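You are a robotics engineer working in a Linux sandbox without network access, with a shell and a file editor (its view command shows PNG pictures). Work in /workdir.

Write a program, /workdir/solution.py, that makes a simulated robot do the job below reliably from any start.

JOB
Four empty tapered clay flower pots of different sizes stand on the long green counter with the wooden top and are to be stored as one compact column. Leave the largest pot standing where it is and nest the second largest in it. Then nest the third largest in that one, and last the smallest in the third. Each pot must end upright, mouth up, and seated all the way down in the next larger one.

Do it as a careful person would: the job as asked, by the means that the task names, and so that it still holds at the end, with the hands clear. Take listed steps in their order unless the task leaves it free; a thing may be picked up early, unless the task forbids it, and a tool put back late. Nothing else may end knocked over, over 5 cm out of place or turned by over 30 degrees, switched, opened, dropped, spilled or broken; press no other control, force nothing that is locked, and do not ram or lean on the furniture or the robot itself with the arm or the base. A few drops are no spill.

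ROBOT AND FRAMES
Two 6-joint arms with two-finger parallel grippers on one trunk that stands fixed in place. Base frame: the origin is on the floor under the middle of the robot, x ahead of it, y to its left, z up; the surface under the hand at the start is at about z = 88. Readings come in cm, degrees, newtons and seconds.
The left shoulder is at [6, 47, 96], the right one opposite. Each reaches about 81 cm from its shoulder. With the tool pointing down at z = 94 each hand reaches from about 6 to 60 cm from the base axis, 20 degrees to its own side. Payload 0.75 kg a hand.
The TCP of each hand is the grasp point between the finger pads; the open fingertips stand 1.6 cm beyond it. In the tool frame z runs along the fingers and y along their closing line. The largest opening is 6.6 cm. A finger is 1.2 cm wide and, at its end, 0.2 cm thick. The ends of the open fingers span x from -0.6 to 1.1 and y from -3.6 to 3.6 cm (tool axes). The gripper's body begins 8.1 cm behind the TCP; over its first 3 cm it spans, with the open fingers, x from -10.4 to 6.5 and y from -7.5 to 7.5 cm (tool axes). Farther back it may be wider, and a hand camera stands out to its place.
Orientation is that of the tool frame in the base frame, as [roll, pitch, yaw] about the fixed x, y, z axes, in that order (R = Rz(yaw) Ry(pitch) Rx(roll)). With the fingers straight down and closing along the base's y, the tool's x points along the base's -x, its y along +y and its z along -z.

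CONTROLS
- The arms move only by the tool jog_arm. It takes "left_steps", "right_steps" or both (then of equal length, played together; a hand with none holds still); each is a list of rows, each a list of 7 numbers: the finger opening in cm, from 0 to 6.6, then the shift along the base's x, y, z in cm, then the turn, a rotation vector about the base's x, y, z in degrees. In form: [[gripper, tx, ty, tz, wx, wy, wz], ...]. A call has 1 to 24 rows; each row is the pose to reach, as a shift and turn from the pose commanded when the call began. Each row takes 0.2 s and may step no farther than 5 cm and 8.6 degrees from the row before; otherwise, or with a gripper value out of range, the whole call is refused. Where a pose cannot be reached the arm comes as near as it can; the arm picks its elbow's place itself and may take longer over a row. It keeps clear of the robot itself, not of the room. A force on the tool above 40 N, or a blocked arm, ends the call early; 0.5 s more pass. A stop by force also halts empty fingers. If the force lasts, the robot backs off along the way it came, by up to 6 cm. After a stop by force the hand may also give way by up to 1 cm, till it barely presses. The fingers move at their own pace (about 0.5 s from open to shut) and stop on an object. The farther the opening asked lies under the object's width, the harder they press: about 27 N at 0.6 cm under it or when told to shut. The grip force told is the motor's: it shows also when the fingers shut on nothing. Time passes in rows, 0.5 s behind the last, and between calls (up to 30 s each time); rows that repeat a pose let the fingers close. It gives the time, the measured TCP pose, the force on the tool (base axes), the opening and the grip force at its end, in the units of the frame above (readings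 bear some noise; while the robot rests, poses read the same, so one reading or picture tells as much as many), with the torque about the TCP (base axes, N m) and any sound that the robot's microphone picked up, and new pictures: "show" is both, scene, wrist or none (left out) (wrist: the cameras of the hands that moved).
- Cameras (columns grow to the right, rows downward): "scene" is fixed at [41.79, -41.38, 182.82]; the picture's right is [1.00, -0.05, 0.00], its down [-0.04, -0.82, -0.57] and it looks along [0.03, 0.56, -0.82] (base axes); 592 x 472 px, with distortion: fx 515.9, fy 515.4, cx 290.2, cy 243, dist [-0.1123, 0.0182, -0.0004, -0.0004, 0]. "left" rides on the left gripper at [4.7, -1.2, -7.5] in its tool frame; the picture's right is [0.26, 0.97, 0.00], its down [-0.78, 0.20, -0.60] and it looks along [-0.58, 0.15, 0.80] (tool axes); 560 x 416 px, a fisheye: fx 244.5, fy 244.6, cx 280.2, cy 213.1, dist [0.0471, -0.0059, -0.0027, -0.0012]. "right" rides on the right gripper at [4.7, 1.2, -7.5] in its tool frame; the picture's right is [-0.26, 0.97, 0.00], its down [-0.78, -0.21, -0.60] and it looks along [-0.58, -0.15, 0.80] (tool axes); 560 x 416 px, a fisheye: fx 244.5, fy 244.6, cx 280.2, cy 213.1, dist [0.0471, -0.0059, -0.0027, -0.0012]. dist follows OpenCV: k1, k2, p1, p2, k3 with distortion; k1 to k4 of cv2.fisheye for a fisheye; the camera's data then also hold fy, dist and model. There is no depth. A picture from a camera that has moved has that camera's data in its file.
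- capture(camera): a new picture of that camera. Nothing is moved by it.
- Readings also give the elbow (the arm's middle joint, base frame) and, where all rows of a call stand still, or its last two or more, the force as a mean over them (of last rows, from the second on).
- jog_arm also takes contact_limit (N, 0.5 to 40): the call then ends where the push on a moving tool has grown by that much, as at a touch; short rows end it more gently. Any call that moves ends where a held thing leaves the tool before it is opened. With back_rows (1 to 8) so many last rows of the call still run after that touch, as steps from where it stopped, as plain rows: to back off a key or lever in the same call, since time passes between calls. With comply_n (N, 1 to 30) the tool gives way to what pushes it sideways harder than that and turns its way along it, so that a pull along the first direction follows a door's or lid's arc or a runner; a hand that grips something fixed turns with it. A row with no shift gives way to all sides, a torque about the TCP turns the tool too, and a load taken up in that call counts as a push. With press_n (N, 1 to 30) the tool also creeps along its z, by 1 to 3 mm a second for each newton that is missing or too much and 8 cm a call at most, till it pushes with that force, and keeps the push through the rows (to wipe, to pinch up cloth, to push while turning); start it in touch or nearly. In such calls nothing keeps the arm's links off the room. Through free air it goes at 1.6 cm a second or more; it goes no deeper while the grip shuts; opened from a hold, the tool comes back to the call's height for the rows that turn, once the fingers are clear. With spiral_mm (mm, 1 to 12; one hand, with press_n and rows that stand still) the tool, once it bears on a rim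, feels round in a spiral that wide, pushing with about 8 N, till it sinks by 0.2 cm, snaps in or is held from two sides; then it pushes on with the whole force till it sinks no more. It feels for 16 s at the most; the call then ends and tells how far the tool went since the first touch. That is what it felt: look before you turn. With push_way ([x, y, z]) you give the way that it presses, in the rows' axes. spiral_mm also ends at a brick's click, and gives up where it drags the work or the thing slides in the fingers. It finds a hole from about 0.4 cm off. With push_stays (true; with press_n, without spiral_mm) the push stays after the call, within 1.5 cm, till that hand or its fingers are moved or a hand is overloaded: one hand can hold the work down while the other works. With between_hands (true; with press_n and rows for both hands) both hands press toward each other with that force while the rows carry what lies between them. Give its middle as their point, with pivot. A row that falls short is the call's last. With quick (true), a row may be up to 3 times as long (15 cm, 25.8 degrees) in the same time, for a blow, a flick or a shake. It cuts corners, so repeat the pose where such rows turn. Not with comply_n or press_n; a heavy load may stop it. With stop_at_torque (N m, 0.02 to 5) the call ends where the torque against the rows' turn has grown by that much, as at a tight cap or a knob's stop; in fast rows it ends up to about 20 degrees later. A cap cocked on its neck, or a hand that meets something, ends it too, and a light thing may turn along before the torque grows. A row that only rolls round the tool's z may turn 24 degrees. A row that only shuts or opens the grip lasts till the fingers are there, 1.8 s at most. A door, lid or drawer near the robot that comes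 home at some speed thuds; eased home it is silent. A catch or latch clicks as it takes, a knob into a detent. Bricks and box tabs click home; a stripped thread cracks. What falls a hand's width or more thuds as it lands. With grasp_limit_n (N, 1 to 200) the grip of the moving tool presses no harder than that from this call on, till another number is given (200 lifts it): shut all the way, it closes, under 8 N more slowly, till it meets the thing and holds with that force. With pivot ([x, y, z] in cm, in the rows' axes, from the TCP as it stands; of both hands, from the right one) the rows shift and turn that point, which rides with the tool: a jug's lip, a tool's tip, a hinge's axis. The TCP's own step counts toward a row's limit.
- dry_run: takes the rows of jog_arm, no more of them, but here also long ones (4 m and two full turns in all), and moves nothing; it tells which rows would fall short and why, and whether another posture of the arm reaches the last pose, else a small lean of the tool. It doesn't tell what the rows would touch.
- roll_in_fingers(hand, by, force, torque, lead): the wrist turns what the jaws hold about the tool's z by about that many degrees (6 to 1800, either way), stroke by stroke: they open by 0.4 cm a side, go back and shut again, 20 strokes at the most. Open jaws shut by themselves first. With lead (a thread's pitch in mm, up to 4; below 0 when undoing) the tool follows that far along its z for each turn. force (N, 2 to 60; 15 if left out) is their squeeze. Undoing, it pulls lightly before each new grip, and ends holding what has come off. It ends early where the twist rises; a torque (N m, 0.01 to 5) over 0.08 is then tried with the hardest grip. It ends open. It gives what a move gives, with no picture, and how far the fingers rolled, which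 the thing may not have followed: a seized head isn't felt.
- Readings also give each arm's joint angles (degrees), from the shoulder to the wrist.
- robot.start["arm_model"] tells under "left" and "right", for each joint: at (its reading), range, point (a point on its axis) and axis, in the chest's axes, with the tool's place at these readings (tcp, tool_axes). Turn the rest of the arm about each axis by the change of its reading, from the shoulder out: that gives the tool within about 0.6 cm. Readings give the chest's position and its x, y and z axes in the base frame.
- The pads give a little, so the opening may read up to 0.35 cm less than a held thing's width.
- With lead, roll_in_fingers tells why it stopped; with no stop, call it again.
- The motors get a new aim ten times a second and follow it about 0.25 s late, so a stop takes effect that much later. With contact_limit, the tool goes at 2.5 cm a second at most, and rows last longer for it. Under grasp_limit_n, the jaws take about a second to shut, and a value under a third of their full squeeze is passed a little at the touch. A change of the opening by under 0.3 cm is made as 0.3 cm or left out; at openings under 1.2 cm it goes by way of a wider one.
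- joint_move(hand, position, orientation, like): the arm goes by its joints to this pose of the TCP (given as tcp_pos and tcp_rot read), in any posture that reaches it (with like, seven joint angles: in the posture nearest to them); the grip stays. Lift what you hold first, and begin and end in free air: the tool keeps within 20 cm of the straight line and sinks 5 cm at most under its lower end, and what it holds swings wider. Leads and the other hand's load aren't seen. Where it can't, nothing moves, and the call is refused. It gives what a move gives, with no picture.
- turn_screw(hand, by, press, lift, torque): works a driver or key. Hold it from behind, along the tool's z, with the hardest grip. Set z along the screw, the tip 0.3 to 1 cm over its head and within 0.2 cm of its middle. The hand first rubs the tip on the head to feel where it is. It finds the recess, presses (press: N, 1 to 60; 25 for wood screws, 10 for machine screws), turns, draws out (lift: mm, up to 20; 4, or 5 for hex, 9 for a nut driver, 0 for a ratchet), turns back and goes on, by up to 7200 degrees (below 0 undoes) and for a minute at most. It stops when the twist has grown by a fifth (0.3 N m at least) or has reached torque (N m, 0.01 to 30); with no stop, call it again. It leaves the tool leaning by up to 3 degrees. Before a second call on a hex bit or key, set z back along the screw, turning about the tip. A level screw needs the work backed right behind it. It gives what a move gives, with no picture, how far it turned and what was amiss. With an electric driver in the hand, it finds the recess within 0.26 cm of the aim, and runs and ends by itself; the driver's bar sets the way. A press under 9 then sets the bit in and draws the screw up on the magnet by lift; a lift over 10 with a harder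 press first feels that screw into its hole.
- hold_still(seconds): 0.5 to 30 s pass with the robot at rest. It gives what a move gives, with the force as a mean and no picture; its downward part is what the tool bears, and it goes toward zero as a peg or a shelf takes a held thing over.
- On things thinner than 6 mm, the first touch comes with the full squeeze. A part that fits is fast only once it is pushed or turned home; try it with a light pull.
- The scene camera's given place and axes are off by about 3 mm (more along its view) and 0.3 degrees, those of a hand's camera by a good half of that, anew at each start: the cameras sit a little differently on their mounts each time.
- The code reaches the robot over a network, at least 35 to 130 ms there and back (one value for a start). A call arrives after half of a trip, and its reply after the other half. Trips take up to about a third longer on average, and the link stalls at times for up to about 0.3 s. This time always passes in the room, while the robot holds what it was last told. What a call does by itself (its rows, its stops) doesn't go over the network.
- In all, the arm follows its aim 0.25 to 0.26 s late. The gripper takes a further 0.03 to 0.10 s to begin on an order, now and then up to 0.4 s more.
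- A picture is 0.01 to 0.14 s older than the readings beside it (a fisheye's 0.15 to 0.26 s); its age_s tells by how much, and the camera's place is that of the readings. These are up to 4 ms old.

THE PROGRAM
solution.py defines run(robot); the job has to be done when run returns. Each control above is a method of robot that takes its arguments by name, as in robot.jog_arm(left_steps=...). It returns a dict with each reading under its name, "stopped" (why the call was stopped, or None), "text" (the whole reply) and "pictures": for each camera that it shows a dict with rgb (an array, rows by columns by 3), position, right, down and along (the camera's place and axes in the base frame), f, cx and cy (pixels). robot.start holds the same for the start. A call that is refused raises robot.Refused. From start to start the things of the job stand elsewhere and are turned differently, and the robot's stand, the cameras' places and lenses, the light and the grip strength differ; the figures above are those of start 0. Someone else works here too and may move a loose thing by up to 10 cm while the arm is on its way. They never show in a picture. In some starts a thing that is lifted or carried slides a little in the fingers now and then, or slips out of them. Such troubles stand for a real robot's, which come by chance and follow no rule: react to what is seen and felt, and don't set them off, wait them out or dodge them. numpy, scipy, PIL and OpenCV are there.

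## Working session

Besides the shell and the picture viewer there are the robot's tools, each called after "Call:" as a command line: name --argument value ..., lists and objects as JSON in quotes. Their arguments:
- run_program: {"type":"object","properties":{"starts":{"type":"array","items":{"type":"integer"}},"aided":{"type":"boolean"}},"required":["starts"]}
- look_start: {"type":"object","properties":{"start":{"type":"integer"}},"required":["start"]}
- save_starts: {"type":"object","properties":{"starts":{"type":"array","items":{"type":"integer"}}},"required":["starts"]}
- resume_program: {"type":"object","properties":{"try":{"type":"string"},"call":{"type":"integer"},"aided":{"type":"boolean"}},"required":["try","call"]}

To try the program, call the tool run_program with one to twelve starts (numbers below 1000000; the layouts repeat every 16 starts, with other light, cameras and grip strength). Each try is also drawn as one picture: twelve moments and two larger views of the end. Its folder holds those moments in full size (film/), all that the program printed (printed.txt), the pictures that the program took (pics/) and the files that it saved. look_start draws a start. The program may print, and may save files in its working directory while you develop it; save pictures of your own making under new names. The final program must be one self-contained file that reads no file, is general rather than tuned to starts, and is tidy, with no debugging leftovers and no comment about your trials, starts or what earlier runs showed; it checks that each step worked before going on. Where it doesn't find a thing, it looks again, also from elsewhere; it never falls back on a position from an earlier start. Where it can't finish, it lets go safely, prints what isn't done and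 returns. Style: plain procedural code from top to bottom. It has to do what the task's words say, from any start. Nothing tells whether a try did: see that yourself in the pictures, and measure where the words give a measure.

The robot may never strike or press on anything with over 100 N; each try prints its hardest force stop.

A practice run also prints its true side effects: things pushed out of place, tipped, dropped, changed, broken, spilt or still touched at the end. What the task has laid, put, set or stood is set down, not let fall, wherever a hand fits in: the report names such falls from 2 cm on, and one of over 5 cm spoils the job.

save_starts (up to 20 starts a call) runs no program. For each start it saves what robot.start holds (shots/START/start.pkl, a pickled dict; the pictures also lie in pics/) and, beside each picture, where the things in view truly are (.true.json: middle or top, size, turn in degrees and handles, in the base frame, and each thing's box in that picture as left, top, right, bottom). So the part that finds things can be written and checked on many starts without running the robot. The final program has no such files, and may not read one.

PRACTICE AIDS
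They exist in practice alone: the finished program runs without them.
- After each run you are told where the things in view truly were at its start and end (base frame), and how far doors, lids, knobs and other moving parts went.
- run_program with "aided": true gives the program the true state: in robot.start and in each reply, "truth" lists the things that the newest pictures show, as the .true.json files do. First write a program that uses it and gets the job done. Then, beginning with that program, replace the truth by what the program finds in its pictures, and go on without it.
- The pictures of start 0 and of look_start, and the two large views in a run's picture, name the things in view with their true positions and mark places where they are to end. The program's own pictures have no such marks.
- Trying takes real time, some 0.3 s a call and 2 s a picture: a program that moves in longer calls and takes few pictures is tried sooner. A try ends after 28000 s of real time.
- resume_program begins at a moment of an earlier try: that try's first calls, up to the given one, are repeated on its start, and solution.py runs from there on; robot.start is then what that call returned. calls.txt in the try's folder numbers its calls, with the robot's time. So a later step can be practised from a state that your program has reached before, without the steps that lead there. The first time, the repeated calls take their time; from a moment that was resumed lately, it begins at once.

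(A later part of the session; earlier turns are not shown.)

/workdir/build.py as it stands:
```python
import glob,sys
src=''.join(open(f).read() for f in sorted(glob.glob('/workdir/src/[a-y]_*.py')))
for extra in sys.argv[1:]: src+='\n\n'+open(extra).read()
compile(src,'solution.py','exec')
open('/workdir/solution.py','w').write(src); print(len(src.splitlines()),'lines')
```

```bash
cd /workdir && python build.py && wc solution.py && sed -n 1,330p solution.py
```

```text
1323 lines
 1323  8631 66757 solution.py
"""Nest four clay flower pots into one column, largest first.

Each pot is pinched by its collar, with the hand tilted as far as the arm's reach asks for, and is
guided into the largest pot by the hand's own camera. Lengths are in cm and angles in degrees.
A pot is a dict of its diameter ("size"), the middle of its mouth ("mouth") and its "axis".
A pose is a pair of the TCP's position and the tool's rotation matrix.
"""
import cv2
import numpy as np
from scipy.ndimage import map_coordinates
from scipy.spatial.transform import Rotation

UP = np.array([0.0, 0.0, 1.0])
COUNTER, TOP_THICKNESS = 88.0, 4.0
COUNTER_TOP = np.array([[0, 0, 999, 0, COUNTER]])
HANDS = ("left", "right")

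# The pots: diameters, and the other measures as shares of the diameter.
SIZES = (11.0, 9.0, 7.0, 6.0)
HEIGHT, COLLAR, SHOULDER_WIDTH, FOOT_WIDTH = 0.9, 0.175, 0.95, 0.63
WALL = 0.46
LARGEST = SIZES[0]

# Clay is redder than wood. The cameras' tone curve adds to the redness of both: log brightness, and what it adds there.
TONE_CURVE = [3.2, 3.65, 4.1, 4.3, 4.9], [0.0, -0.04, 0.07, 0.04, -0.13]

# A pot on its side: the angle by which its axis rises toward the mouth, and the height of its middle.
LYING_RISE, LYING_HEIGHT = 12.5, 0.4

# A pot's wall has eight flats, and it sinks all the way only with its flats along those of the next larger pot.
# The fingers shut to less than FLAT on a flat. Below: how far a rim lies above the next larger one, seated and caught.
FLAT_TO_FLAT, FLAT = 45, 0.52
SEATED = {9.0: -0.92, 7.0: -1.25, 6.0: 0.9}
CAUGHT = {9.0: -0.25, 7.0: -0.3, 6.0: 1.75}

# The grip: how deep the fingertips reach below the rim, the openings, and the forces.
PINCH_DEPTH = {11.0: 1.1, 9.0: 0.95, 7.0: 0.7, 6.0: 0.7}
WIDE, READY, LOOSE, EMPTY, SHUT = 6.6, 3.0, 1.3, 0.22, 0.0
CARRY_HEIGHT = 2.2
LIGHTLY, GENTLY, FIRMLY = 3, 8, 200

# A caught pot is turned from inside: how deep the fingertips reach into it, and the angle of one stroke.
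SPREAD_DEPTH = {9.0: 1.2, 7.0: 0.8, 6.0: 0.7}
TWIST = 17

# The coffee mill and the wall behind it, as upright cylinders round its crank's pivot: x, y, radius, bottom, top.
CRANK_HEIGHT = 109.5
MILL = np.array([[-7.5, -7.5, 1.6, 108, 111], [-5, -7, 1.6, 108, 111], [-4, -3.5, 1.6, 108.5, 110.5],
                 [-3.5, 0, 1.6, 108.3, 110.7], [2, 0, 3.6, 103.5, 114], [8, 0, 3.6, 106, 113], [2.2, 0, 5.3, 113, 126],
                 [113, 0, 100, 0, 200]])

# The arms: shoulders, links, and the play that friction gives each joint to either side.
SHOULDER = {"left": np.array([6.0, 47.0, 96.0]), "right": np.array([6.0, -47.0, 96.0])}
UPPER_ARM, FOREARM, HAND_LENGTH = 30.58, 30.0, 19.97
PARKING = {"left": np.array([28.0, 45.0, 114.0]), "right": np.array([28.0, -47.0, 114.0])}
FULL_STRETCH = 56.8
JOINT_RANGE = np.array([[-120, 120], [-60, 78], [0, 150], [-165, 165], [12, 122], [-165, 165]])
PLAY = np.array([0.13, 1.1, 0.38, 0.05, 0.2, 0.08])

# A finger, slice by slice along the tool's z: z, x from and to, y from and to beyond half the opening.
FINGERTIP = np.array([0.4, 0.0, 1.85])
FINGER = np.array([[1.85, -0.2, 1.0, -0.05, 0.4], [0.0, -0.8, 1.4, 0.1, 1.25], [-2.0, -1.6, 1.9, 0.25, 2.0],
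                   [-3.6, -2.2, 2.3, 0.35, 2.4], [-4.5, -2.6, 3.1, 0.4, 2.5], [-5.5, -3.0, 3.6, 0.4, 2.6],
                   [-7.0, -3.0, 3.6, 0.4, 2.6]])

# The hand as spheres in the tool's frame: x, y, z, radius.
HAND = np.array([[0.3, -1.8, 0.9, 0.7], [0.3, 1.8, 0.9, 0.7], [0.2, -2.2, -1.5, 1.4], [0.2, 2.2, -1.5, 1.4],
                 [0.2, -2.6, -4.5, 2.2], [0.2, 2.6, -4.5, 2.2], [0, -5, -9.5, 2.8], [0, 0, -9.5, 2.8],
                 [0, 5, -9.5, 2.8], [4.9, 0, -8, 1.9], [-1, 0, -13, 4], [-1, 0, -17, 3.5], [0, 0, -21, 4],
                 [-9.3, 0, -11.5, 3.5]])


# ---------------------------------------------------------------- geometry

def unit(v):
    return v / (np.linalg.norm(v, axis=-1, keepdims=True) + 1e-12)


def level(v):
    return v * [1.0, 1.0, 0.0]


def gap(a, b):
    """Horizontal distance."""
    return float(np.linalg.norm(level(a - b)))


def turn(vector):
    return Rotation.from_rotvec(vector, degrees=True).as_matrix()


def turn_between(start, end):
    return Rotation.from_matrix(end @ start.T).as_rotvec(degrees=True)


def angle(a, b):
    return float(np.degrees(np.arctan2(np.linalg.norm(np.cross(a, b)), a @ b)))


def align(a, b):
    """The smallest rotation that takes direction a to direction b."""
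    return turn(unit(np.cross(a, b)) * angle(a, b))


def across(axis):
    """Two directions at right angles to the axis and to each other."""
    first = unit(np.cross(axis, np.eye(3)[np.argmin(np.abs(axis))]))
    return first, np.cross(axis, first)


def grid(*ranges):
    return np.stack(np.meshgrid(*ranges, indexing="ij"), -1).reshape(-1, len(ranges))


def span(reach, step):
    count = int(round(reach / step))
    return np.arange(-count, count + 1) * step


def make_pot(size, mouth, axis=UP):
    return {"size": size, "mouth": np.array(mouth, float), "axis": np.array(axis, float)}


def middle_of(pot):
    return pot["mouth"] - HEIGHT / 2 * pot["size"] * pot["axis"]


def is_upright(pot):
    return pot["axis"][2] > 0.7


def resting(size, place, axis=UP):
    """A pot at rest on the counter with its middle over a place: upright or lying, as is nearer to the axis."""
    if axis[2] > 0.7:
        axis, height = UP, HEIGHT / 2
    else:
        axis, height = unit(unit(level(axis)) + np.tan(np.radians(LYING_RISE)) * UP), LYING_HEIGHT
    return make_pot(size, level(place) + (COUNTER + height * size) * UP + HEIGHT / 2 * size * axis, axis)


def ring(pot, width, depth, count=24):
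    """Points round a pot; width and depth are shares of its diameter."""
    first, second = across(pot["axis"])
    phase = np.linspace(0, 2 * np.pi, count, endpoint=False)[:, None]
    spokes = np.cos(phase) * first + np.sin(phase) * second
    return pot["mouth"] + pot["size"] * (width / 2 * spokes - depth * pot["axis"])


def finger_points(side, opening, heights):
    """Points of a finger in the tool's frame, for each of some heights along the tool's z."""
    x_from, x_to, y_from, y_to = (np.interp(-heights, -FINGER[:, 0], FINGER[:, k])[:, None] for k in range(1, 5))
    x, y = grid(np.linspace(0, 1, 7), np.linspace(0, 1, 3)).T
    x, y = x_from + x * (x_to - x_from), y_from + y * (y_to - y_from)
    return np.stack([x, side * (opening / 2 + y), heights[:, None] + 0 * x], -1)


def carried(pot, pose):
    """A pot that is given in the tool's frame, in the base frame."""
    return make_pot(pot["size"], pose[0] + pose[1] @ pot["mouth"], pose[1] @ pot["axis"])


def in_tool(pot, pose):
    return make_pot(pot["size"], (pot["mouth"] - pose[0]) @ pose[1], pot["axis"] @ pose[1])


# ---------------------------------------------------------------- pictures

def project(view, points):
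    x, y, z = np.moveaxis((points - view["eye"]) @ view["axes"].T, -1, 0)
    k = view["dist"]
    radius = np.hypot(x, y) + 1e-9
    off_axis = np.arctan2(radius, z)
    if view["model"] == "fisheye":
        t = np.minimum(off_axis, 1.6)
        scale = t * (1 + k[0] * t ** 2 + k[1] * t ** 4 + k[2] * t ** 6 + k[3] * t ** 8) / radius
    else:
        t = np.tan(np.minimum(off_axis, 0.85))
        scale = t * (1 + k[0] * t ** 2 + k[1] * t ** 4 + k[4] * t ** 6) / radius
    return np.stack([view["f"] * scale * x + view["cx"], view["fy"] * scale * y + view["cy"]], -1)


def sample(image, pixels, order=1):
    return map_coordinates(image, [pixels[..., 1], pixels[..., 0]], order=order, cval=0.0)


def paint(mask, view, points, value=0):
    hull = cv2.convexHull(np.round(project(view, points)).astype(np.int32))
    cv2.fillConvexPoly(mask, hull, value)


def paint_pot(mask, view, pot, value=0):
    paint(mask, view, np.vstack([ring(pot, 1, 0), ring(pot, 1, COLLAR)]), value)
    paint(mask, view, np.vstack([ring(pot, SHOULDER_WIDTH, COLLAR), ring(pot, FOOT_WIDTH, HEIGHT)]), value)


def open_to(view, in_front=()):
    """The part of a picture that neither the fingers nor the given pots cover."""
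    mask = view["open"].copy()
    for pot in in_front:
        paint_pot(mask, view, pot)
    return cv2.erode(mask, np.ones((5, 5), np.uint8), borderValue=0).astype(np.float32)


def open_against(view, pot, behind):
    """The same for a pot before another one, without that part of its outline where clay meets clay."""
    inside = np.zeros_like(view["open"])
    paint_pot(inside, view, pot, 1)
    inside = cv2.erode(inside, np.ones((13, 13), np.uint8))
    return np.maximum(open_to(view, [behind]), open_to(view) * inside)


def make_view(shot, pose=None, read_pose=None, opening=None):
    """Colour maps and camera of a picture. A hand's camera is carried from the read pose to the given one."""
    view = {key: shot[key] for key in ("f", "fy", "cx", "cy", "dist", "model")}
    left, _, right = np.linalg.svd(np.array([shot["right"], shot["down"], shot["along"]], float))
    view["axes"], view["eye"] = left @ right, np.array(shot["position"], float)
    rgb = cv2.GaussianBlur(shot["rgb"].astype(np.float32), (0, 0), 0.8)
    view["open"] = np.ones(rgb.shape[:2], np.uint8)
    if pose is not None:
        correction = pose[1] @ read_pose[1].T
        view["eye"] = pose[0] + correction @ (view["eye"] - read_pose[0])
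        view["axes"] = view["axes"] @ correction.T
        rows, columns = np.indices(rgb.shape[:2])
        view["open"][np.hypot(columns - view["cx"], rows - view["cy"]) > 1.12 * view["f"]] = 0
        for side in (-1, 1):
            slices = finger_points(side, opening, FINGER[:, 0])
            for near, far in zip(slices, slices[1:]):
                paint(view["open"], view, pose[0] + np.vstack([near, far]) @ pose[1].T)
    logs = np.log(rgb + 3)
    view["light"] = logs.mean(2)
    view["red"] = logs @ np.float32([1.0, -1.64, 0.6]) - np.interp(view["light"], *TONE_CURVE).astype(np.float32)
    view["tint"] = logs[..., 0] - logs[..., 2]
    view["warm"] = np.clip((view["tint"] - 0.35) / 0.2, 0, 1)
    top = project(view, grid(np.arange(28, 80, 1.5), np.arange(-50, 40, 1.5), [COUNTER]))
    top = top[sample(view["warm"] * view["open"], top, 0) > 0.9]
    wood = np.percentile(sample(view["red"], top, 0), 45) if len(top) > 30 else np.median(view["red"])
    view["clay"] = np.clip((view["red"] - wood - 0.04) / 0.11, 0, 1) * view["warm"]
    return view


# ---------------------------------------------------------------- pots in pictures

def cone_outline(eye, mouths, axes, top, bottom, count):
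    """Outline of cone sections seen from the eye; top and bottom are (radius, depth below the mouth).

    Gives points, a step along the outline at each, and which of them belong to the outline.
    """
    to_eye = eye - mouths
    rise = np.sum(to_eye * axes, -1, keepdims=True)
    aside = to_eye - rise * axes
    toward, sideways = unit(aside)[:, None], np.cross(axes, unit(aside))[:, None]
    slope = (top[0] - bottom[0]) / (bottom[1] - top[1])
    distance = np.linalg.norm(aside, axis=-1, keepdims=True) + 1e-9
    edge = np.arccos(np.clip((top[0] + slope * (rise + top[1])) / distance, -1, 1))
    round_about = np.linspace(-np.pi, np.pi, count, endpoint=False) + 0 * edge
    down = (np.arange(max(2, int(count * (bottom[1] - top[1]) / (2 * np.pi * top[0])))) + 0.5)
    down = down / len(down) + 0 * edge
    phase = np.hstack([round_about, round_about[:, ::2], edge + 0 * down, -edge + 0 * down])
    share = np.hstack([0 * round_about, 0 * round_about[:, ::2] + 1, down, down])
    facing = np.abs(phase) < edge
    on_top, on_bottom = share == 0, share == 1
    seen = np.where(on_top, facing != (rise > -top[1]),
                    np.where(on_bottom, facing != (rise < -bottom[1]), (edge > 0.25) & (edge < 2.9)))
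    spokes = np.cos(phase)[..., None] * toward + np.sin(phase)[..., None] * sideways
    radius, depth = (top[i] + share * (bottom[i] - top[i]) for i in (0, 1))
    points = mouths[:, None] + radius[..., None] * spokes - depth[..., None] * axes[:, None]
    along = np.where((on_top | on_bottom)[..., None], np.cross(axes[:, None], spokes), axes[:, None] + slope * spokes)
    return points, along, seen


def score_poses(view, size, mouths, axes, slack, mask):
    """How well the clay colour ends at the outline of a pot at each of many poses: at best 1."""
    axes = np.broadcast_to(axes, mouths.shape)
    points, along, seen = cone_outline(view["eye"], mouths, axes, (0.505 * size, 0.03 * size),
                                       (FOOT_WIDTH / 2 * size, HEIGHT * size), 20)
    outward = unit(np.cross(along, points - view["eye"]))
    outward *= np.sign(np.sum(outward * (points - (mouths - 0.4 * size * axes)[:, None]), -1, keepdims=True))
    inner, outer = project(view, points - slack * outward), project(view, points + slack * outward)
    usable = seen * sample(mask, inner, 0) * sample(mask, outer, 0)
    inside = sample(view["clay"], inner)
    fit = inside - sample(view["clay"], outer) - 0.3 * (1 - inside)
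    return (fit * usable).sum(1) / (0.65 * usable.sum(1) + 0.35 * seen.sum(1) + 1e-9)


def pot_edges(view, pot, rim_only):
    """Points on a pot's visible edges, their outward normals in the picture, and which lie on the rim's top."""
    size, mouth, axis = pot["size"], pot["mouth"], pot["axis"]
    to_eye = view["eye"] - mouth
    rise = to_eye @ axis
    count = int(np.clip(0.45 * view["f"] * size / np.linalg.norm(to_eye), 28, 64))
    points, along, rim_top = [], [], []
    if not rim_only:
        collar = (size / 2, 0.0), (size / 2, COLLAR * size)
        body = (SHOULDER_WIDTH / 2 * size, COLLAR * size), (FOOT_WIDTH / 2 * size, HEIGHT * size)
        for part, other in ((collar, body), (body, collar)):
            spots, steps, seen = (a[0] for a in cone_outline(view["eye"], mouth[None], axis[None], *part, count))
            rays = spots - view["eye"]
            for share in np.linspace(0, 1, 5):
                radius, depth = (other[0][i] + share * (other[1][i] - other[0][i]) for i in (0, 1))
                crossing = rays * ((-depth - rise) / (rays @ axis + 1e-9))[:, None] + to_eye + depth * axis
                seen = seen & (np.linalg.norm(crossing, axis=1) > radius)
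            points.append(spots[seen])
            along.append(steps[seen])
            rim_top.append(np.zeros(seen.sum()))
    if rise > 0.15 * size:
        for width, side in ((1 - 2 * WALL / size, -1), (1, 1))[:1 + rim_only]:
            spots = ring(pot, width, 0, count)
            spokes = unit(spots - mouth)
            seen = rim_only | (spokes @ unit(to_eye) > -0.5 * unit(to_eye) @ axis + 0.45 * (1 - unit(to_eye) @ axis))
            points.append(spots[seen])
            along.append(np.cross(axis, spokes[seen]))
            rim_top.append(np.full(seen.sum(), side))
    if not points:
        return np.zeros((0, 3)), np.zeros((0, 2)), np.zeros(0)
    points, along, rim_top = np.vstack(points), np.vstack(along), np.hstack(rim_top)
    pixels = project(view, points)
    normals = unit(project(view, points + 0.01 * along) - pixels)[:, ::-1] * [1, -1]
    inward = np.where(rim_top[:, None] == 0, mouth - 0.3 * size * axis, mouth) - points
    normals *= -np.sign(np.sum(normals * (project(view, points + 0.01 * inward) - pixels), 1, keepdims=True))
    return points, normals, rim_top


def find_edges(view, mask, pixels, normals, rim_top, reach):
    """For each outline point the offset of the best edge along its normal, and that edge's strength."""
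    offsets = np.arange(-reach - 1.5, reach + 1.6, 0.5)
    lines = pixels[:, None] + offsets[:, None] * normals[:, None]
    red, light, clay = (sample(view[name], lines) for name in ("red", "light", "clay"))
    red, light = red[:, :-6] - red[:, 6:], light[:, 1:-5] - light[:, 5:-1]
    outline = (0.7 * np.tanh(red / 0.14) + 0.55 * np.tanh(np.abs(light) / 0.25)) * (0.4 + 0.6 * clay[:, :-6])
    strength = np.where(rim_top[:, None] == 0, outline, np.tanh(rim_top[:, None] * light / 0.4))
```

```bash
cd /workdir && sed -n 330,720p solution.py
```

```text
    strength = np.where(rim_top[:, None] == 0, outline, np.tanh(rim_top[:, None] * light / 0.4))
    visible = sample(mask, lines, 0)
    visible = visible[:, :-6] * visible[:, 6:]
    offsets = offsets[3:-3]
    best = np.argmax(strength * visible * (1 - 0.35 * (offsets / reach) ** 2), 1)
    usable = visible[:, len(offsets) // 2] > 0
    return offsets[best], np.clip(strength[np.arange(len(best)), best], 0, 1) * usable, usable


def fit_pot(view, start, prior, spread, mask, reaches, rim_only=False):
    """Fit a pot's edges to a picture, held to the prior by spread (cm across, cm up, degrees of lean).

    The result also tells the share of its visible edges that were found ("match") and their number ("support").
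    """
    pot = make_pot(start["size"], start["mouth"], start["axis"])
    stiffness = 1 / np.array([spread[0], spread[0], spread[1], spread[2], spread[2]])
    for reach in reaches:
        points, normals, rim_top = pot_edges(view, pot, rim_only)
        if len(points) < 8:
            return dict(pot, match=0.0, support=0.0)
        pixels = project(view, points)
        offsets, strength, usable = find_edges(view, mask, pixels, normals, rim_top, reach)
        tolerance = 1.0 + 0.006 * pot["size"] * view["f"] / np.linalg.norm(points - view["eye"], axis=1)
        pivots = np.array(across(pot["axis"]))
        motions = [np.broadcast_to(e, points.shape) for e in np.eye(3)]
        motions += [np.radians(np.cross(pivot, points - pot["mouth"])) for pivot in pivots]
        slopes = np.stack([np.sum((project(view, points + 0.01 * m) - pixels) * normals, 1) / 0.01 for m in motions], 1)
        pull = np.r_[prior["mouth"] - pot["mouth"], pivots @ np.degrees(np.cross(pot["axis"], prior["axis"]))]
        step = np.zeros(5)
        for width in (reach, reach / 2, reach / 4, reach / 4):
            weights = 0.5 * strength / (1 + ((offsets - slopes @ step) / np.maximum(width, tolerance)) ** 2) ** 2
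            step = np.linalg.solve((slopes.T * weights) @ slopes + np.diag(stiffness ** 2),
                                   (slopes.T * weights) @ offsets + stiffness ** 2 * pull)
        pot["mouth"], pot["axis"] = pot["mouth"] + step[:3], turn(step[3:] @ pivots) @ pot["axis"]
    found = np.minimum(strength / 0.45, 1) * (np.abs(offsets - slopes @ step) < tolerance)
    return dict(pot, match=float(found.sum() / max(usable.sum(), 1)), support=float(found.sum()))


def peaks(scores, places, apart, count):
    """Indices of the best scores whose places lie apart."""
    scores, chosen = scores.copy(), []
    for _ in range(count):
        chosen.append(int(np.argmax(scores)))
        scores[np.linalg.norm(places - places[chosen[-1]], axis=1) < apart] = -9
    return chosen


def refit(view, pot, doubt, lean, mask):
    """The best fit of a pot that is expected at a pose, give or take doubt (cm across and up) and lean (degrees)."""
    sideways = span(doubt[0], doubt[0] / 7)
    mouths = pot["mouth"] + grid(sideways, sideways, span(doubt[1], doubt[1] / 2))
    scores = score_poses(view, pot["size"], mouths, pot["axis"], 0.25 + doubt[0] / 14, mask)
    starts = [pot] + [dict(pot, mouth=mouths[index]) for index in peaks(scores, mouths, doubt[0] / 3, 3)]
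    best = dict(pot, match=0.0, support=0.0)
    dice = np.random.default_rng(0)
    for trial in range(14):
        if trial >= len(starts):
            if best["match"] > 0.8:
                break
            base = best if trial % 2 else pot
            mouth = base["mouth"] + 0.3 * dice.normal(size=3) * np.minimum([doubt[0], doubt[0], doubt[1]], 1.5)
            starts.append(make_pot(pot["size"], mouth, turn(0.7 * lean * dice.normal(size=3)) @ base["axis"]))
        fit = fit_pot(view, starts[trial], pot, (doubt[0] / 2, doubt[1] / 2, lean / 2), mask, (10, 7, 5, 4, 4, 4))
        if fit["match"] * fit["support"] > best["match"] * best["support"]:
            best = fit
    return best


def find_rim(view, mask, column, rims, size):
    """Where a pot's rim shows as a bright ring in the column, whose other rims lie at the given heights.

    Gives its height above the next larger rim, and how clear the ring is: at best 1.
    """
    outer = rims[SIZES[SIZES.index(size) - 1]]
    rises, scores = np.arange(SEATED[size] - 0.5, CAUGHT[size] + 0.5, 0.05), []
    for height in outer + rises:
        visible = mask
        for other, above in rims.items():
            if above > height + 0.1:
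                mouth = np.zeros(mask.shape, np.uint8)
                paint(mouth, view, ring(dict(column, size=other), 1 - 2 * WALL / other, -above / other), 1)
                visible = visible * mouth
        rings = [project(view, ring(dict(column, size=size), 1 - (1.1 * WALL + inset) / size, -height / size, 72))
                 for inset in (0, -0.8, 0.8)]
        on_rim, *beside = (sample(view["light"], pixels) for pixels in rings)
        usable = sample(visible, rings[0], 0)
        scores.append(np.tanh((on_rim - beside) / 0.3).mean(0) @ usable / max(usable.sum(), 30))
    return rises[np.argmax(scores)], max(scores)


def find_pots(view, sizes, known):
    """Search the whole counter for upright and lying pots.

    Gives them by size, together with the known ones that nothing speaks against.
    """
    places = grid(np.arange(22, 86, 0.8), np.arange(-54, 40, 0.8), [0])
    sideways = [turn(azimuth * UP)[0] for azimuth in range(0, 360, 20)]
    mask = open_to(view)
    clay = cv2.blur(view["clay"] * mask, (9, 9))
    spread, discount = ((3.0, 1.2, 3.0), 0.12) if view["model"] == "fisheye" else ((2.0, 0.3, 1.0), 0.0)
    fits = [dict(pot, score=pot.get("score", 0.9)) for pot in known.values()]
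    for size in sizes:
        for axes, lean, unlikely in (([UP], spread[2], 0.0), (sideways, 8, 0.1))[:1 + (size < LARGEST)]:
            models = [resting(size, np.zeros(3), axis) for axis in axes]
            near = places[sample(clay, project(view, places + middle_of(models[0]) + 0.15 * size * UP), 0) > 0.2]
            if not len(near):
                continue
            mouths = np.vstack([near + model["mouth"] for model in models])
            axes = np.repeat([model["axis"] for model in models], len(near), 0)
            scores = score_poses(view, size, mouths, axes, 0.55, mask)
            for index in peaks(scores, mouths, 3.0, 5):
                if scores[index] > 0.2:
                    guess = make_pot(size, mouths[index], axes[index])
                    pot = fit_pot(view, guess, guess, (*spread[:2], lean), mask, (3, 2, 2, 2))
                    colour = score_poses(view, size, pot["mouth"][None], pot["axis"], 0.35, mask)[0]
                    score = colour + 0.5 * pot["match"] - unlikely - discount
                    fits.append(dict(resting(size, middle_of(pot), pot["axis"]), score=score))
    found = {}
    for pot in sorted(fits, key=lambda fit: -fit["score"]):
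        apart = all(gap(middle_of(pot), middle_of(other)) > 0.4 * (pot["size"] + size) for size, other in found.items())
        if pot["score"] > 0.72 and apart and pot["size"] not in found:
            found[pot["size"]] = pot
    return found


# ---------------------------------------------------------------- the counter's edge, the coffee mill and its glass

def find_front(view):
    """The x at which the counter's wooden top begins."""
    xs = np.arange(12, 56, 0.5)
    pixels = project(view, grid(xs, np.arange(-40, 36, 1.0), [COUNTER]))
    tint, seen = (sample(view[name], pixels).reshape(len(xs), -1) for name in ("tint", "open"))
    wood = np.median(tint[xs > 42][seen[xs > 42] > 0])
    wooden = np.clip(1.5 - np.abs(tint / wood - 1) / 0.15, 0, 1)
    steps = [np.mean((wooden[k + 2:k + 6] - wooden[k - 5:k - 1]) * seen[k - 5] * seen[k + 5])
             for k in range(5, len(xs) - 6)]
    front = xs[5 + np.argmax(steps)] + 0.5
    return front + TOP_THICKNESS * max(front - view["eye"][0], 0) / (view["eye"][2] - COUNTER)


def contrast(view, colour, full, high, low, places):
    """How much a colour map is higher at some points of a thing than at others, for many places of it: at best 1.

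    A place is x, y and the turn (a rotation vector) by which the camera's view is off.
    """
    mask, values = open_to(view), []
    for offsets in (high, low):
        points = offsets + level(places[:, :3])[:, None]
        pixels = project(view, points + np.cross(np.radians(places[:, None, 2:]), points - view["eye"]))
        values.append((sample(view[colour], pixels), sample(mask, pixels, 0)))
    usable = values[0][1] * values[1][1]
    return (np.tanh((values[0][0] - values[1][0]) / full) * usable).sum(1) / (0.6 * usable.sum(1) + 0.4 * len(high))


def score_mill(view, places, slack):
    """Match the edges of the mill's dark body, bright hub, wooden knob and board, and the foot of the wall."""
    def disc(x, y, radius):
        return [x, y, CRANK_HEIGHT] + radius * np.array([[0, np.cos(a), np.sin(a)] for a in np.arange(12) * np.pi / 6])

    def board(grow):
        return np.vstack([grid([13.3], [-6.4 - grow, 6.4 + grow], np.arange(92, 114, 3.0)),
                          grid([13.3], span(4, 2), [90.2 - grow])])

    def wall(rise):
        return grid([14.3], span(20, 4), [COUNTER + rise])

    near = 0.6 * slack
    return (contrast(view, "light", 0.7, disc(-1, 0, 3.3 + near), disc(-1, 0, 3.3 - near), places)
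            + contrast(view, "light", 0.7, disc(-4.9, 0, 1 - near), disc(-4.9, 0, 1 + near), places) / 2
            + contrast(view, "tint", 0.4, disc(-7.4, -7.5, 1.4 - near), disc(-7.4, -7.5, 1.4 + near), places)
            + contrast(view, "tint", 0.4, board(-slack), board(slack), places) * 1.5
            + contrast(view, "tint", 0.4, wall(-slack), wall(slack), places)) / 5


def find_mill(view):
    """The place of the wall mill, with the turn by which the view is off, and how well it matches."""
    places = grid(np.arange(62, 90, 4.0), np.arange(-55, 5, 1.2), [0], span(6, 1.5), [0])
    scores = score_mill(view, places, 1.5)
    dice = np.random.default_rng(0)
    for slack, spread in zip((1.3, 1.1, 0.9, 0.7, 0.6, 0.5, 0.4, 0.4), (1.0, 0.8, 0.5, 0.35, 0.25, 0.15, 0.1, 0.05)):
        best = places[np.argsort(-scores)[:12]]
        steps = spread * dice.normal(size=(1800, 5)) * [3, 0.8, 2.5, 1.2, 3]
        steps[:, 1] -= np.radians(steps[:, 4]) * (best[0, 0] - view["eye"][0])
        steps[:, 1] += steps[:, 0] * (best[0, 1] - view["eye"][1]) / (best[0, 0] - view["eye"][0])
        places = np.vstack([best, np.tile(best, (150, 1)) + steps])
        scores = score_mill(view, places, slack) - 0.0005 * np.sum(places[:, 2:] ** 2, 1)
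    return places[np.argmax(scores)], scores.max()


def find_glass(view, mill):
    """The place under the mill where a glass dulls the wood's colour."""
    toward = unit(level(view["eye"] - mill[:3]))
    sides = np.cross(UP, toward) * np.array([[-1], [1]] * 3)
    spokes = np.vstack([sides, unit(toward + 0.6 * sides[:2]), toward])
    rise = np.array([1, 1, 3, 3, 5, 5, 0, 0, 0])[:, None]
    middles, radii, slack = (COUNTER + rise) * UP, 2.9 + 0.11 * rise, np.where(rise > 0, 0.6, 1.2)
    places = mill + grid(span(9, 0.5), span(10, 0.5), [0], [0], [0])
    scores = contrast(view, "tint", 0.5, middles + (radii + slack) * spokes, middles + (radii - slack) * spokes, places)
    return places[np.argmax(scores)], scores.max()


# ---------------------------------------------------------------- the arms

def joints_of(hand, position, rotation):
    """Waist, shoulder, elbow, roll, pitch and spin for one pose or many, and the wrist's distance from the shoulder."""
    wrist = position - HAND_LENGTH * rotation[..., 2] - SHOULDER[hand]
    stretch = np.linalg.norm(wrist, axis=-1)
    elbow = np.arccos(np.clip((stretch ** 2 - UPPER_ARM ** 2 - FOREARM ** 2) / (2 * UPPER_ARM * FOREARM), -1, 1))
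    waist = np.arctan2(wrist[..., 1], wrist[..., 0])
    bend = np.arctan2(FOREARM * np.sin(elbow), UPPER_ARM + FOREARM * np.cos(elbow))
    shoulder = np.arccos(wrist[..., 2] / stretch) - bend
    forearm = Rotation.from_euler("ZY", np.stack([waist, shoulder + elbow], -1))
    wrist_joints = (forearm.inv() * Rotation.from_matrix(rotation)).as_euler("ZYZ")
    return np.degrees(np.concatenate([np.stack([waist, shoulder, elbow], -1), wrist_joints], -1)), stretch


def pose_of(hand, joints):
    upper_arm = Rotation.from_euler("ZY", joints[:2], degrees=True)
    forearm = upper_arm * Rotation.from_euler("Y", joints[2], degrees=True)
    tool = (forearm * Rotation.from_euler("ZYZ", joints[3:], degrees=True)).as_matrix()
    wrist = SHOULDER[hand] + upper_arm.apply(UPPER_ARM * UP) + forearm.apply(FOREARM * UP)
    return wrist + HAND_LENGTH * tool[:, 2], tool


def read_pose(state, hand):
    reading = state["reading"]
    return (np.array(reading[hand + "_tcp_pos"], float),
            Rotation.from_euler("xyz", reading[hand + "_tcp_rot"], degrees=True).as_matrix())


def hand_pose(state, hand):
    """The read pose, corrected by the lean that the hand's camera has shown."""
    position, rotation = read_pose(state, hand)
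    return position, rotation @ state["lean"][hand]


def shifted(pose, shift):
    return pose[0] + shift, pose[1]


def subdivide(poses, longest, widest):
    fine = [poses[0]]
    for start, end in zip(poses, poses[1:]):
        shift, spin = end[0] - start[0], turn_between(start[1], end[1])
        count = int(max(1, np.ceil(np.linalg.norm(shift) / longest), np.ceil(np.linalg.norm(spin) / widest)))
        fine += [(start[0] + share * shift, turn(share * spin) @ start[1]) for share in np.arange(1, count + 1) / count]
    return fine


def drive(state, hand, path, step=2.5, free=True):
    """Take a hand through some poses; tells whether nothing stopped it.

    Each joint's aim leads by the play that its friction gives it, and falls back to the middle of that play once the
    hand is there. What a short move in free air misses by tells how wide the play is.
    """
    start = state["aim"].pop(hand, None) or read_pose(state, hand)
    as_read = [(position, rotation @ state["lean"][hand].T) for position, rotation in path]
    poses = subdivide([start] + as_read, step, 5.0)
    joints = [joints_of(hand, *pose)[0] for pose in poses]
    aims, lead, (low, high) = [start], np.zeros(6), state["play"][hand]
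    for before, after in zip(joints, joints[1:]):
        lead = np.clip(lead + 8 * (after - before), low, high)
        aims.append(pose_of(hand, after + lead))
    middle = (low + high) / 2
    aims = subdivide(aims + [aims[-1]] * 3 + [pose_of(hand, joints[-1] + middle)], 4.8, 8.3)
    for first in range(0, len(aims) - 1, 24):
        origin = aims[first]
        rows = [[state["opening"][hand], *(position - origin[0]).tolist(), *turn_between(origin[1], rotation).tolist()]
                for position, rotation in aims[first + 1:first + 25]]
        try:
            state["reading"] = state["robot"].jog_arm(**{hand + "_steps": rows})
        except state["robot"].Refused:
            return False
        if state["reading"]["stopped"] or "out of reach" in state["reading"]["text"]:
            return False
    if not free:
        state["aim"][hand] = poses[-1]
    elif np.linalg.norm(poses[-1][0] - start[0]) < 2:
        miss = joints_of(hand, *read_pose(state, hand))[0] - joints[-1]
        low, high = low + miss * (lead > low), high + miss * (lead < high)
    state["play"][hand] = np.clip(low - middle, -2.2 * PLAY, 0), np.clip(high - middle, 0, 2.2 * PLAY)
    return True


def reach(state, hand, path, within=0.3, step=2.5):
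    """Drive along a path and correct what the readings show of the rest; tells whether the hand is there."""
    goal = path[-1]
    for _ in range(3):
        if not drive(state, hand, path, step):
            return False
        (position, rotation), path = hand_pose(state, hand), [goal]
        miss = np.linalg.norm(goal[0] - position)
        if miss < within and np.linalg.norm(turn_between(rotation, goal[1])) < 2:
            break
    return miss < within + 0.5


def set_fingers(state, hand, opening, force=FIRMLY):
    """Open or shut the fingers; gives the opening that they come to."""
    state["opening"][hand] = opening
    rows = [[opening, 0, 0, 0, 0, 0, 0]] * (3 if force == FIRMLY else 8)
    state["reading"] = state["robot"].jog_arm(**{hand + "_steps": rows}, grasp_limit_n=force)
    return state["reading"][hand + "_opening"]


def hand_view(state, hand):
    shot = state["robot"].capture(camera=hand)["pictures"][hand]
    return make_view(shot, hand_pose(state, hand), read_pose(state, hand), state["reading"][hand + "_opening"])


def scene_view(state):
    return make_view(state["robot"].capture(camera="scene")["pictures"]["scene"])


def tilted(heading, tilt, axis=UP):
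    """The tool's rotation that points down the axis, tilted toward the heading; the fingers close across both."""
    along = heading * np.sin(np.radians(tilt)) - axis * np.cos(np.radians(tilt))
    closing = np.cross(axis, heading)
    return np.stack([np.cross(closing, along), closing, along], -1)


# ---------------------------------------------------------------- planning

def obstacles(state, leave_out=()):
    """What stands about, as upright cylinders: x, y, radius, bottom, top."""
    rows = list(state["fixtures"])
    for size, pot in state["pots"].items():
        if size in leave_out:
            continue
        top = ring(pot, 1, 0)[:, 2].max()
        for depth, radius in ((0, 0.5),) if is_upright(pot) else ((0.25, 0.55), (0.65, 0.42)):
            rows.append([*(pot["mouth"] - depth * size * pot["axis"])[:2], radius * size, 0, top])
    return np.array(rows).reshape(-1, 5)


def clearance(positions, rotations, cylinders, held=None):
    """The least distance of the hand, and of the pot in it, from the cylinders, for many poses."""
    spheres = HAND
    if held is not None:
        spheres = np.vstack([HAND] + [[*(held["mouth"] - depth * held["size"] * held["axis"]), radius * held["size"]]
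                                      for depth, radius in ((0.15, 0.52), (0.55, 0.42))])
    middles = (positions[..., None, :] + spheres[:, :3] @ np.swapaxes(rotations, -1, -2))[..., None, :]
    aside = np.linalg.norm(middles[..., :2] - cylinders[:, :2], axis=-1) - cylinders[:, 2]
    above = np.maximum(middles[..., 2] - cylinders[:, 4], cylinders[:, 3] - middles[..., 2])
    distance = np.hypot(np.maximum(aside, 0), np.maximum(above, 0)) + np.minimum(np.maximum(aside, above), 0)
    return (distance - spheres[:, 3:]).min((-1, -2), initial=99)


def strain(hand, positions, rotations):
    """A cost for poses that stretch the arm out or bring a joint near its end."""
    joints, stretch = joints_of(hand, positions.reshape(-1, 3), rotations.reshape(-1, 3, 3))
    beyond = np.maximum(np.maximum(JOINT_RANGE[:, 0] - joints, joints - JOINT_RANGE[:, 1]), 0).sum(1)
    cost = 100 * np.maximum(stretch - FULL_STRETCH, 0) + 0.5 * np.maximum(stretch - 54.5, 0) ** 2 + 10 * beyond
    return (cost + (joints[:, 3] / 50) ** 2).reshape(positions.shape[:-1])


def crowding(distance):
    """A cost for passing things at a small distance."""
    return 1.5 * np.maximum(3.5 - distance, 0) ** 2 + 40 * np.maximum(0.7 - distance, 0)


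def grazing(positions, rotations, held=None):
    """A cost for poses that bring the hand, or the pot in it, close to the counter."""
    return 40 * np.maximum(1.2 - clearance(positions, rotations, COUNTER_TOP, held), 0)


def brink(state, positions, rotations, held):
    """A cost for poses that hold a pot near the counter's front edge."""
    return 0.15 * np.maximum(state["front"] + 9 - (positions + rotations @ middle_of(held))[..., 0], 0) ** 2


def by_collar(size, tilt, side):
    """A pot in the tool's frame when the fingers are on its collar at one side."""
    heading = np.eye(3)[0]
    rotation = tilted(heading, tilt)
    tip = side * (size - WALL) / 2 * rotation[:, 1] + PINCH_DEPTH[size] * (np.tan(np.radians(tilt)) / 2 * heading - UP)
    return in_tool(make_pot(size, np.zeros(3)), (tip - rotation @ FINGERTIP, rotation))


def by_foot(size, tilt):
    """A pot in the tool's frame when its foot is between the fingers."""
    rotation = tilted(np.eye(3)[0], tilt)
    tip = 0.4 * rotation[:, 2] - (HEIGHT * size - (0.9 if size > 8 else 1.8)) * UP
    return in_tool(make_pot(size, np.zeros(3)), (tip - rotation @ FINGERTIP, rotation))


def by_inside(size, rim, tilt):
    """The largest pot in the tool's frame when the fingers are inside a nested pot with its rim at that height."""
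    heading = np.eye(3)[0]
    rotation = tilted(heading, tilt)
    tip = (SPREAD_DEPTH[size] + 0.2) * np.tan(np.radians(tilt)) * heading + (rim - SPREAD_DEPTH[size]) * UP
```

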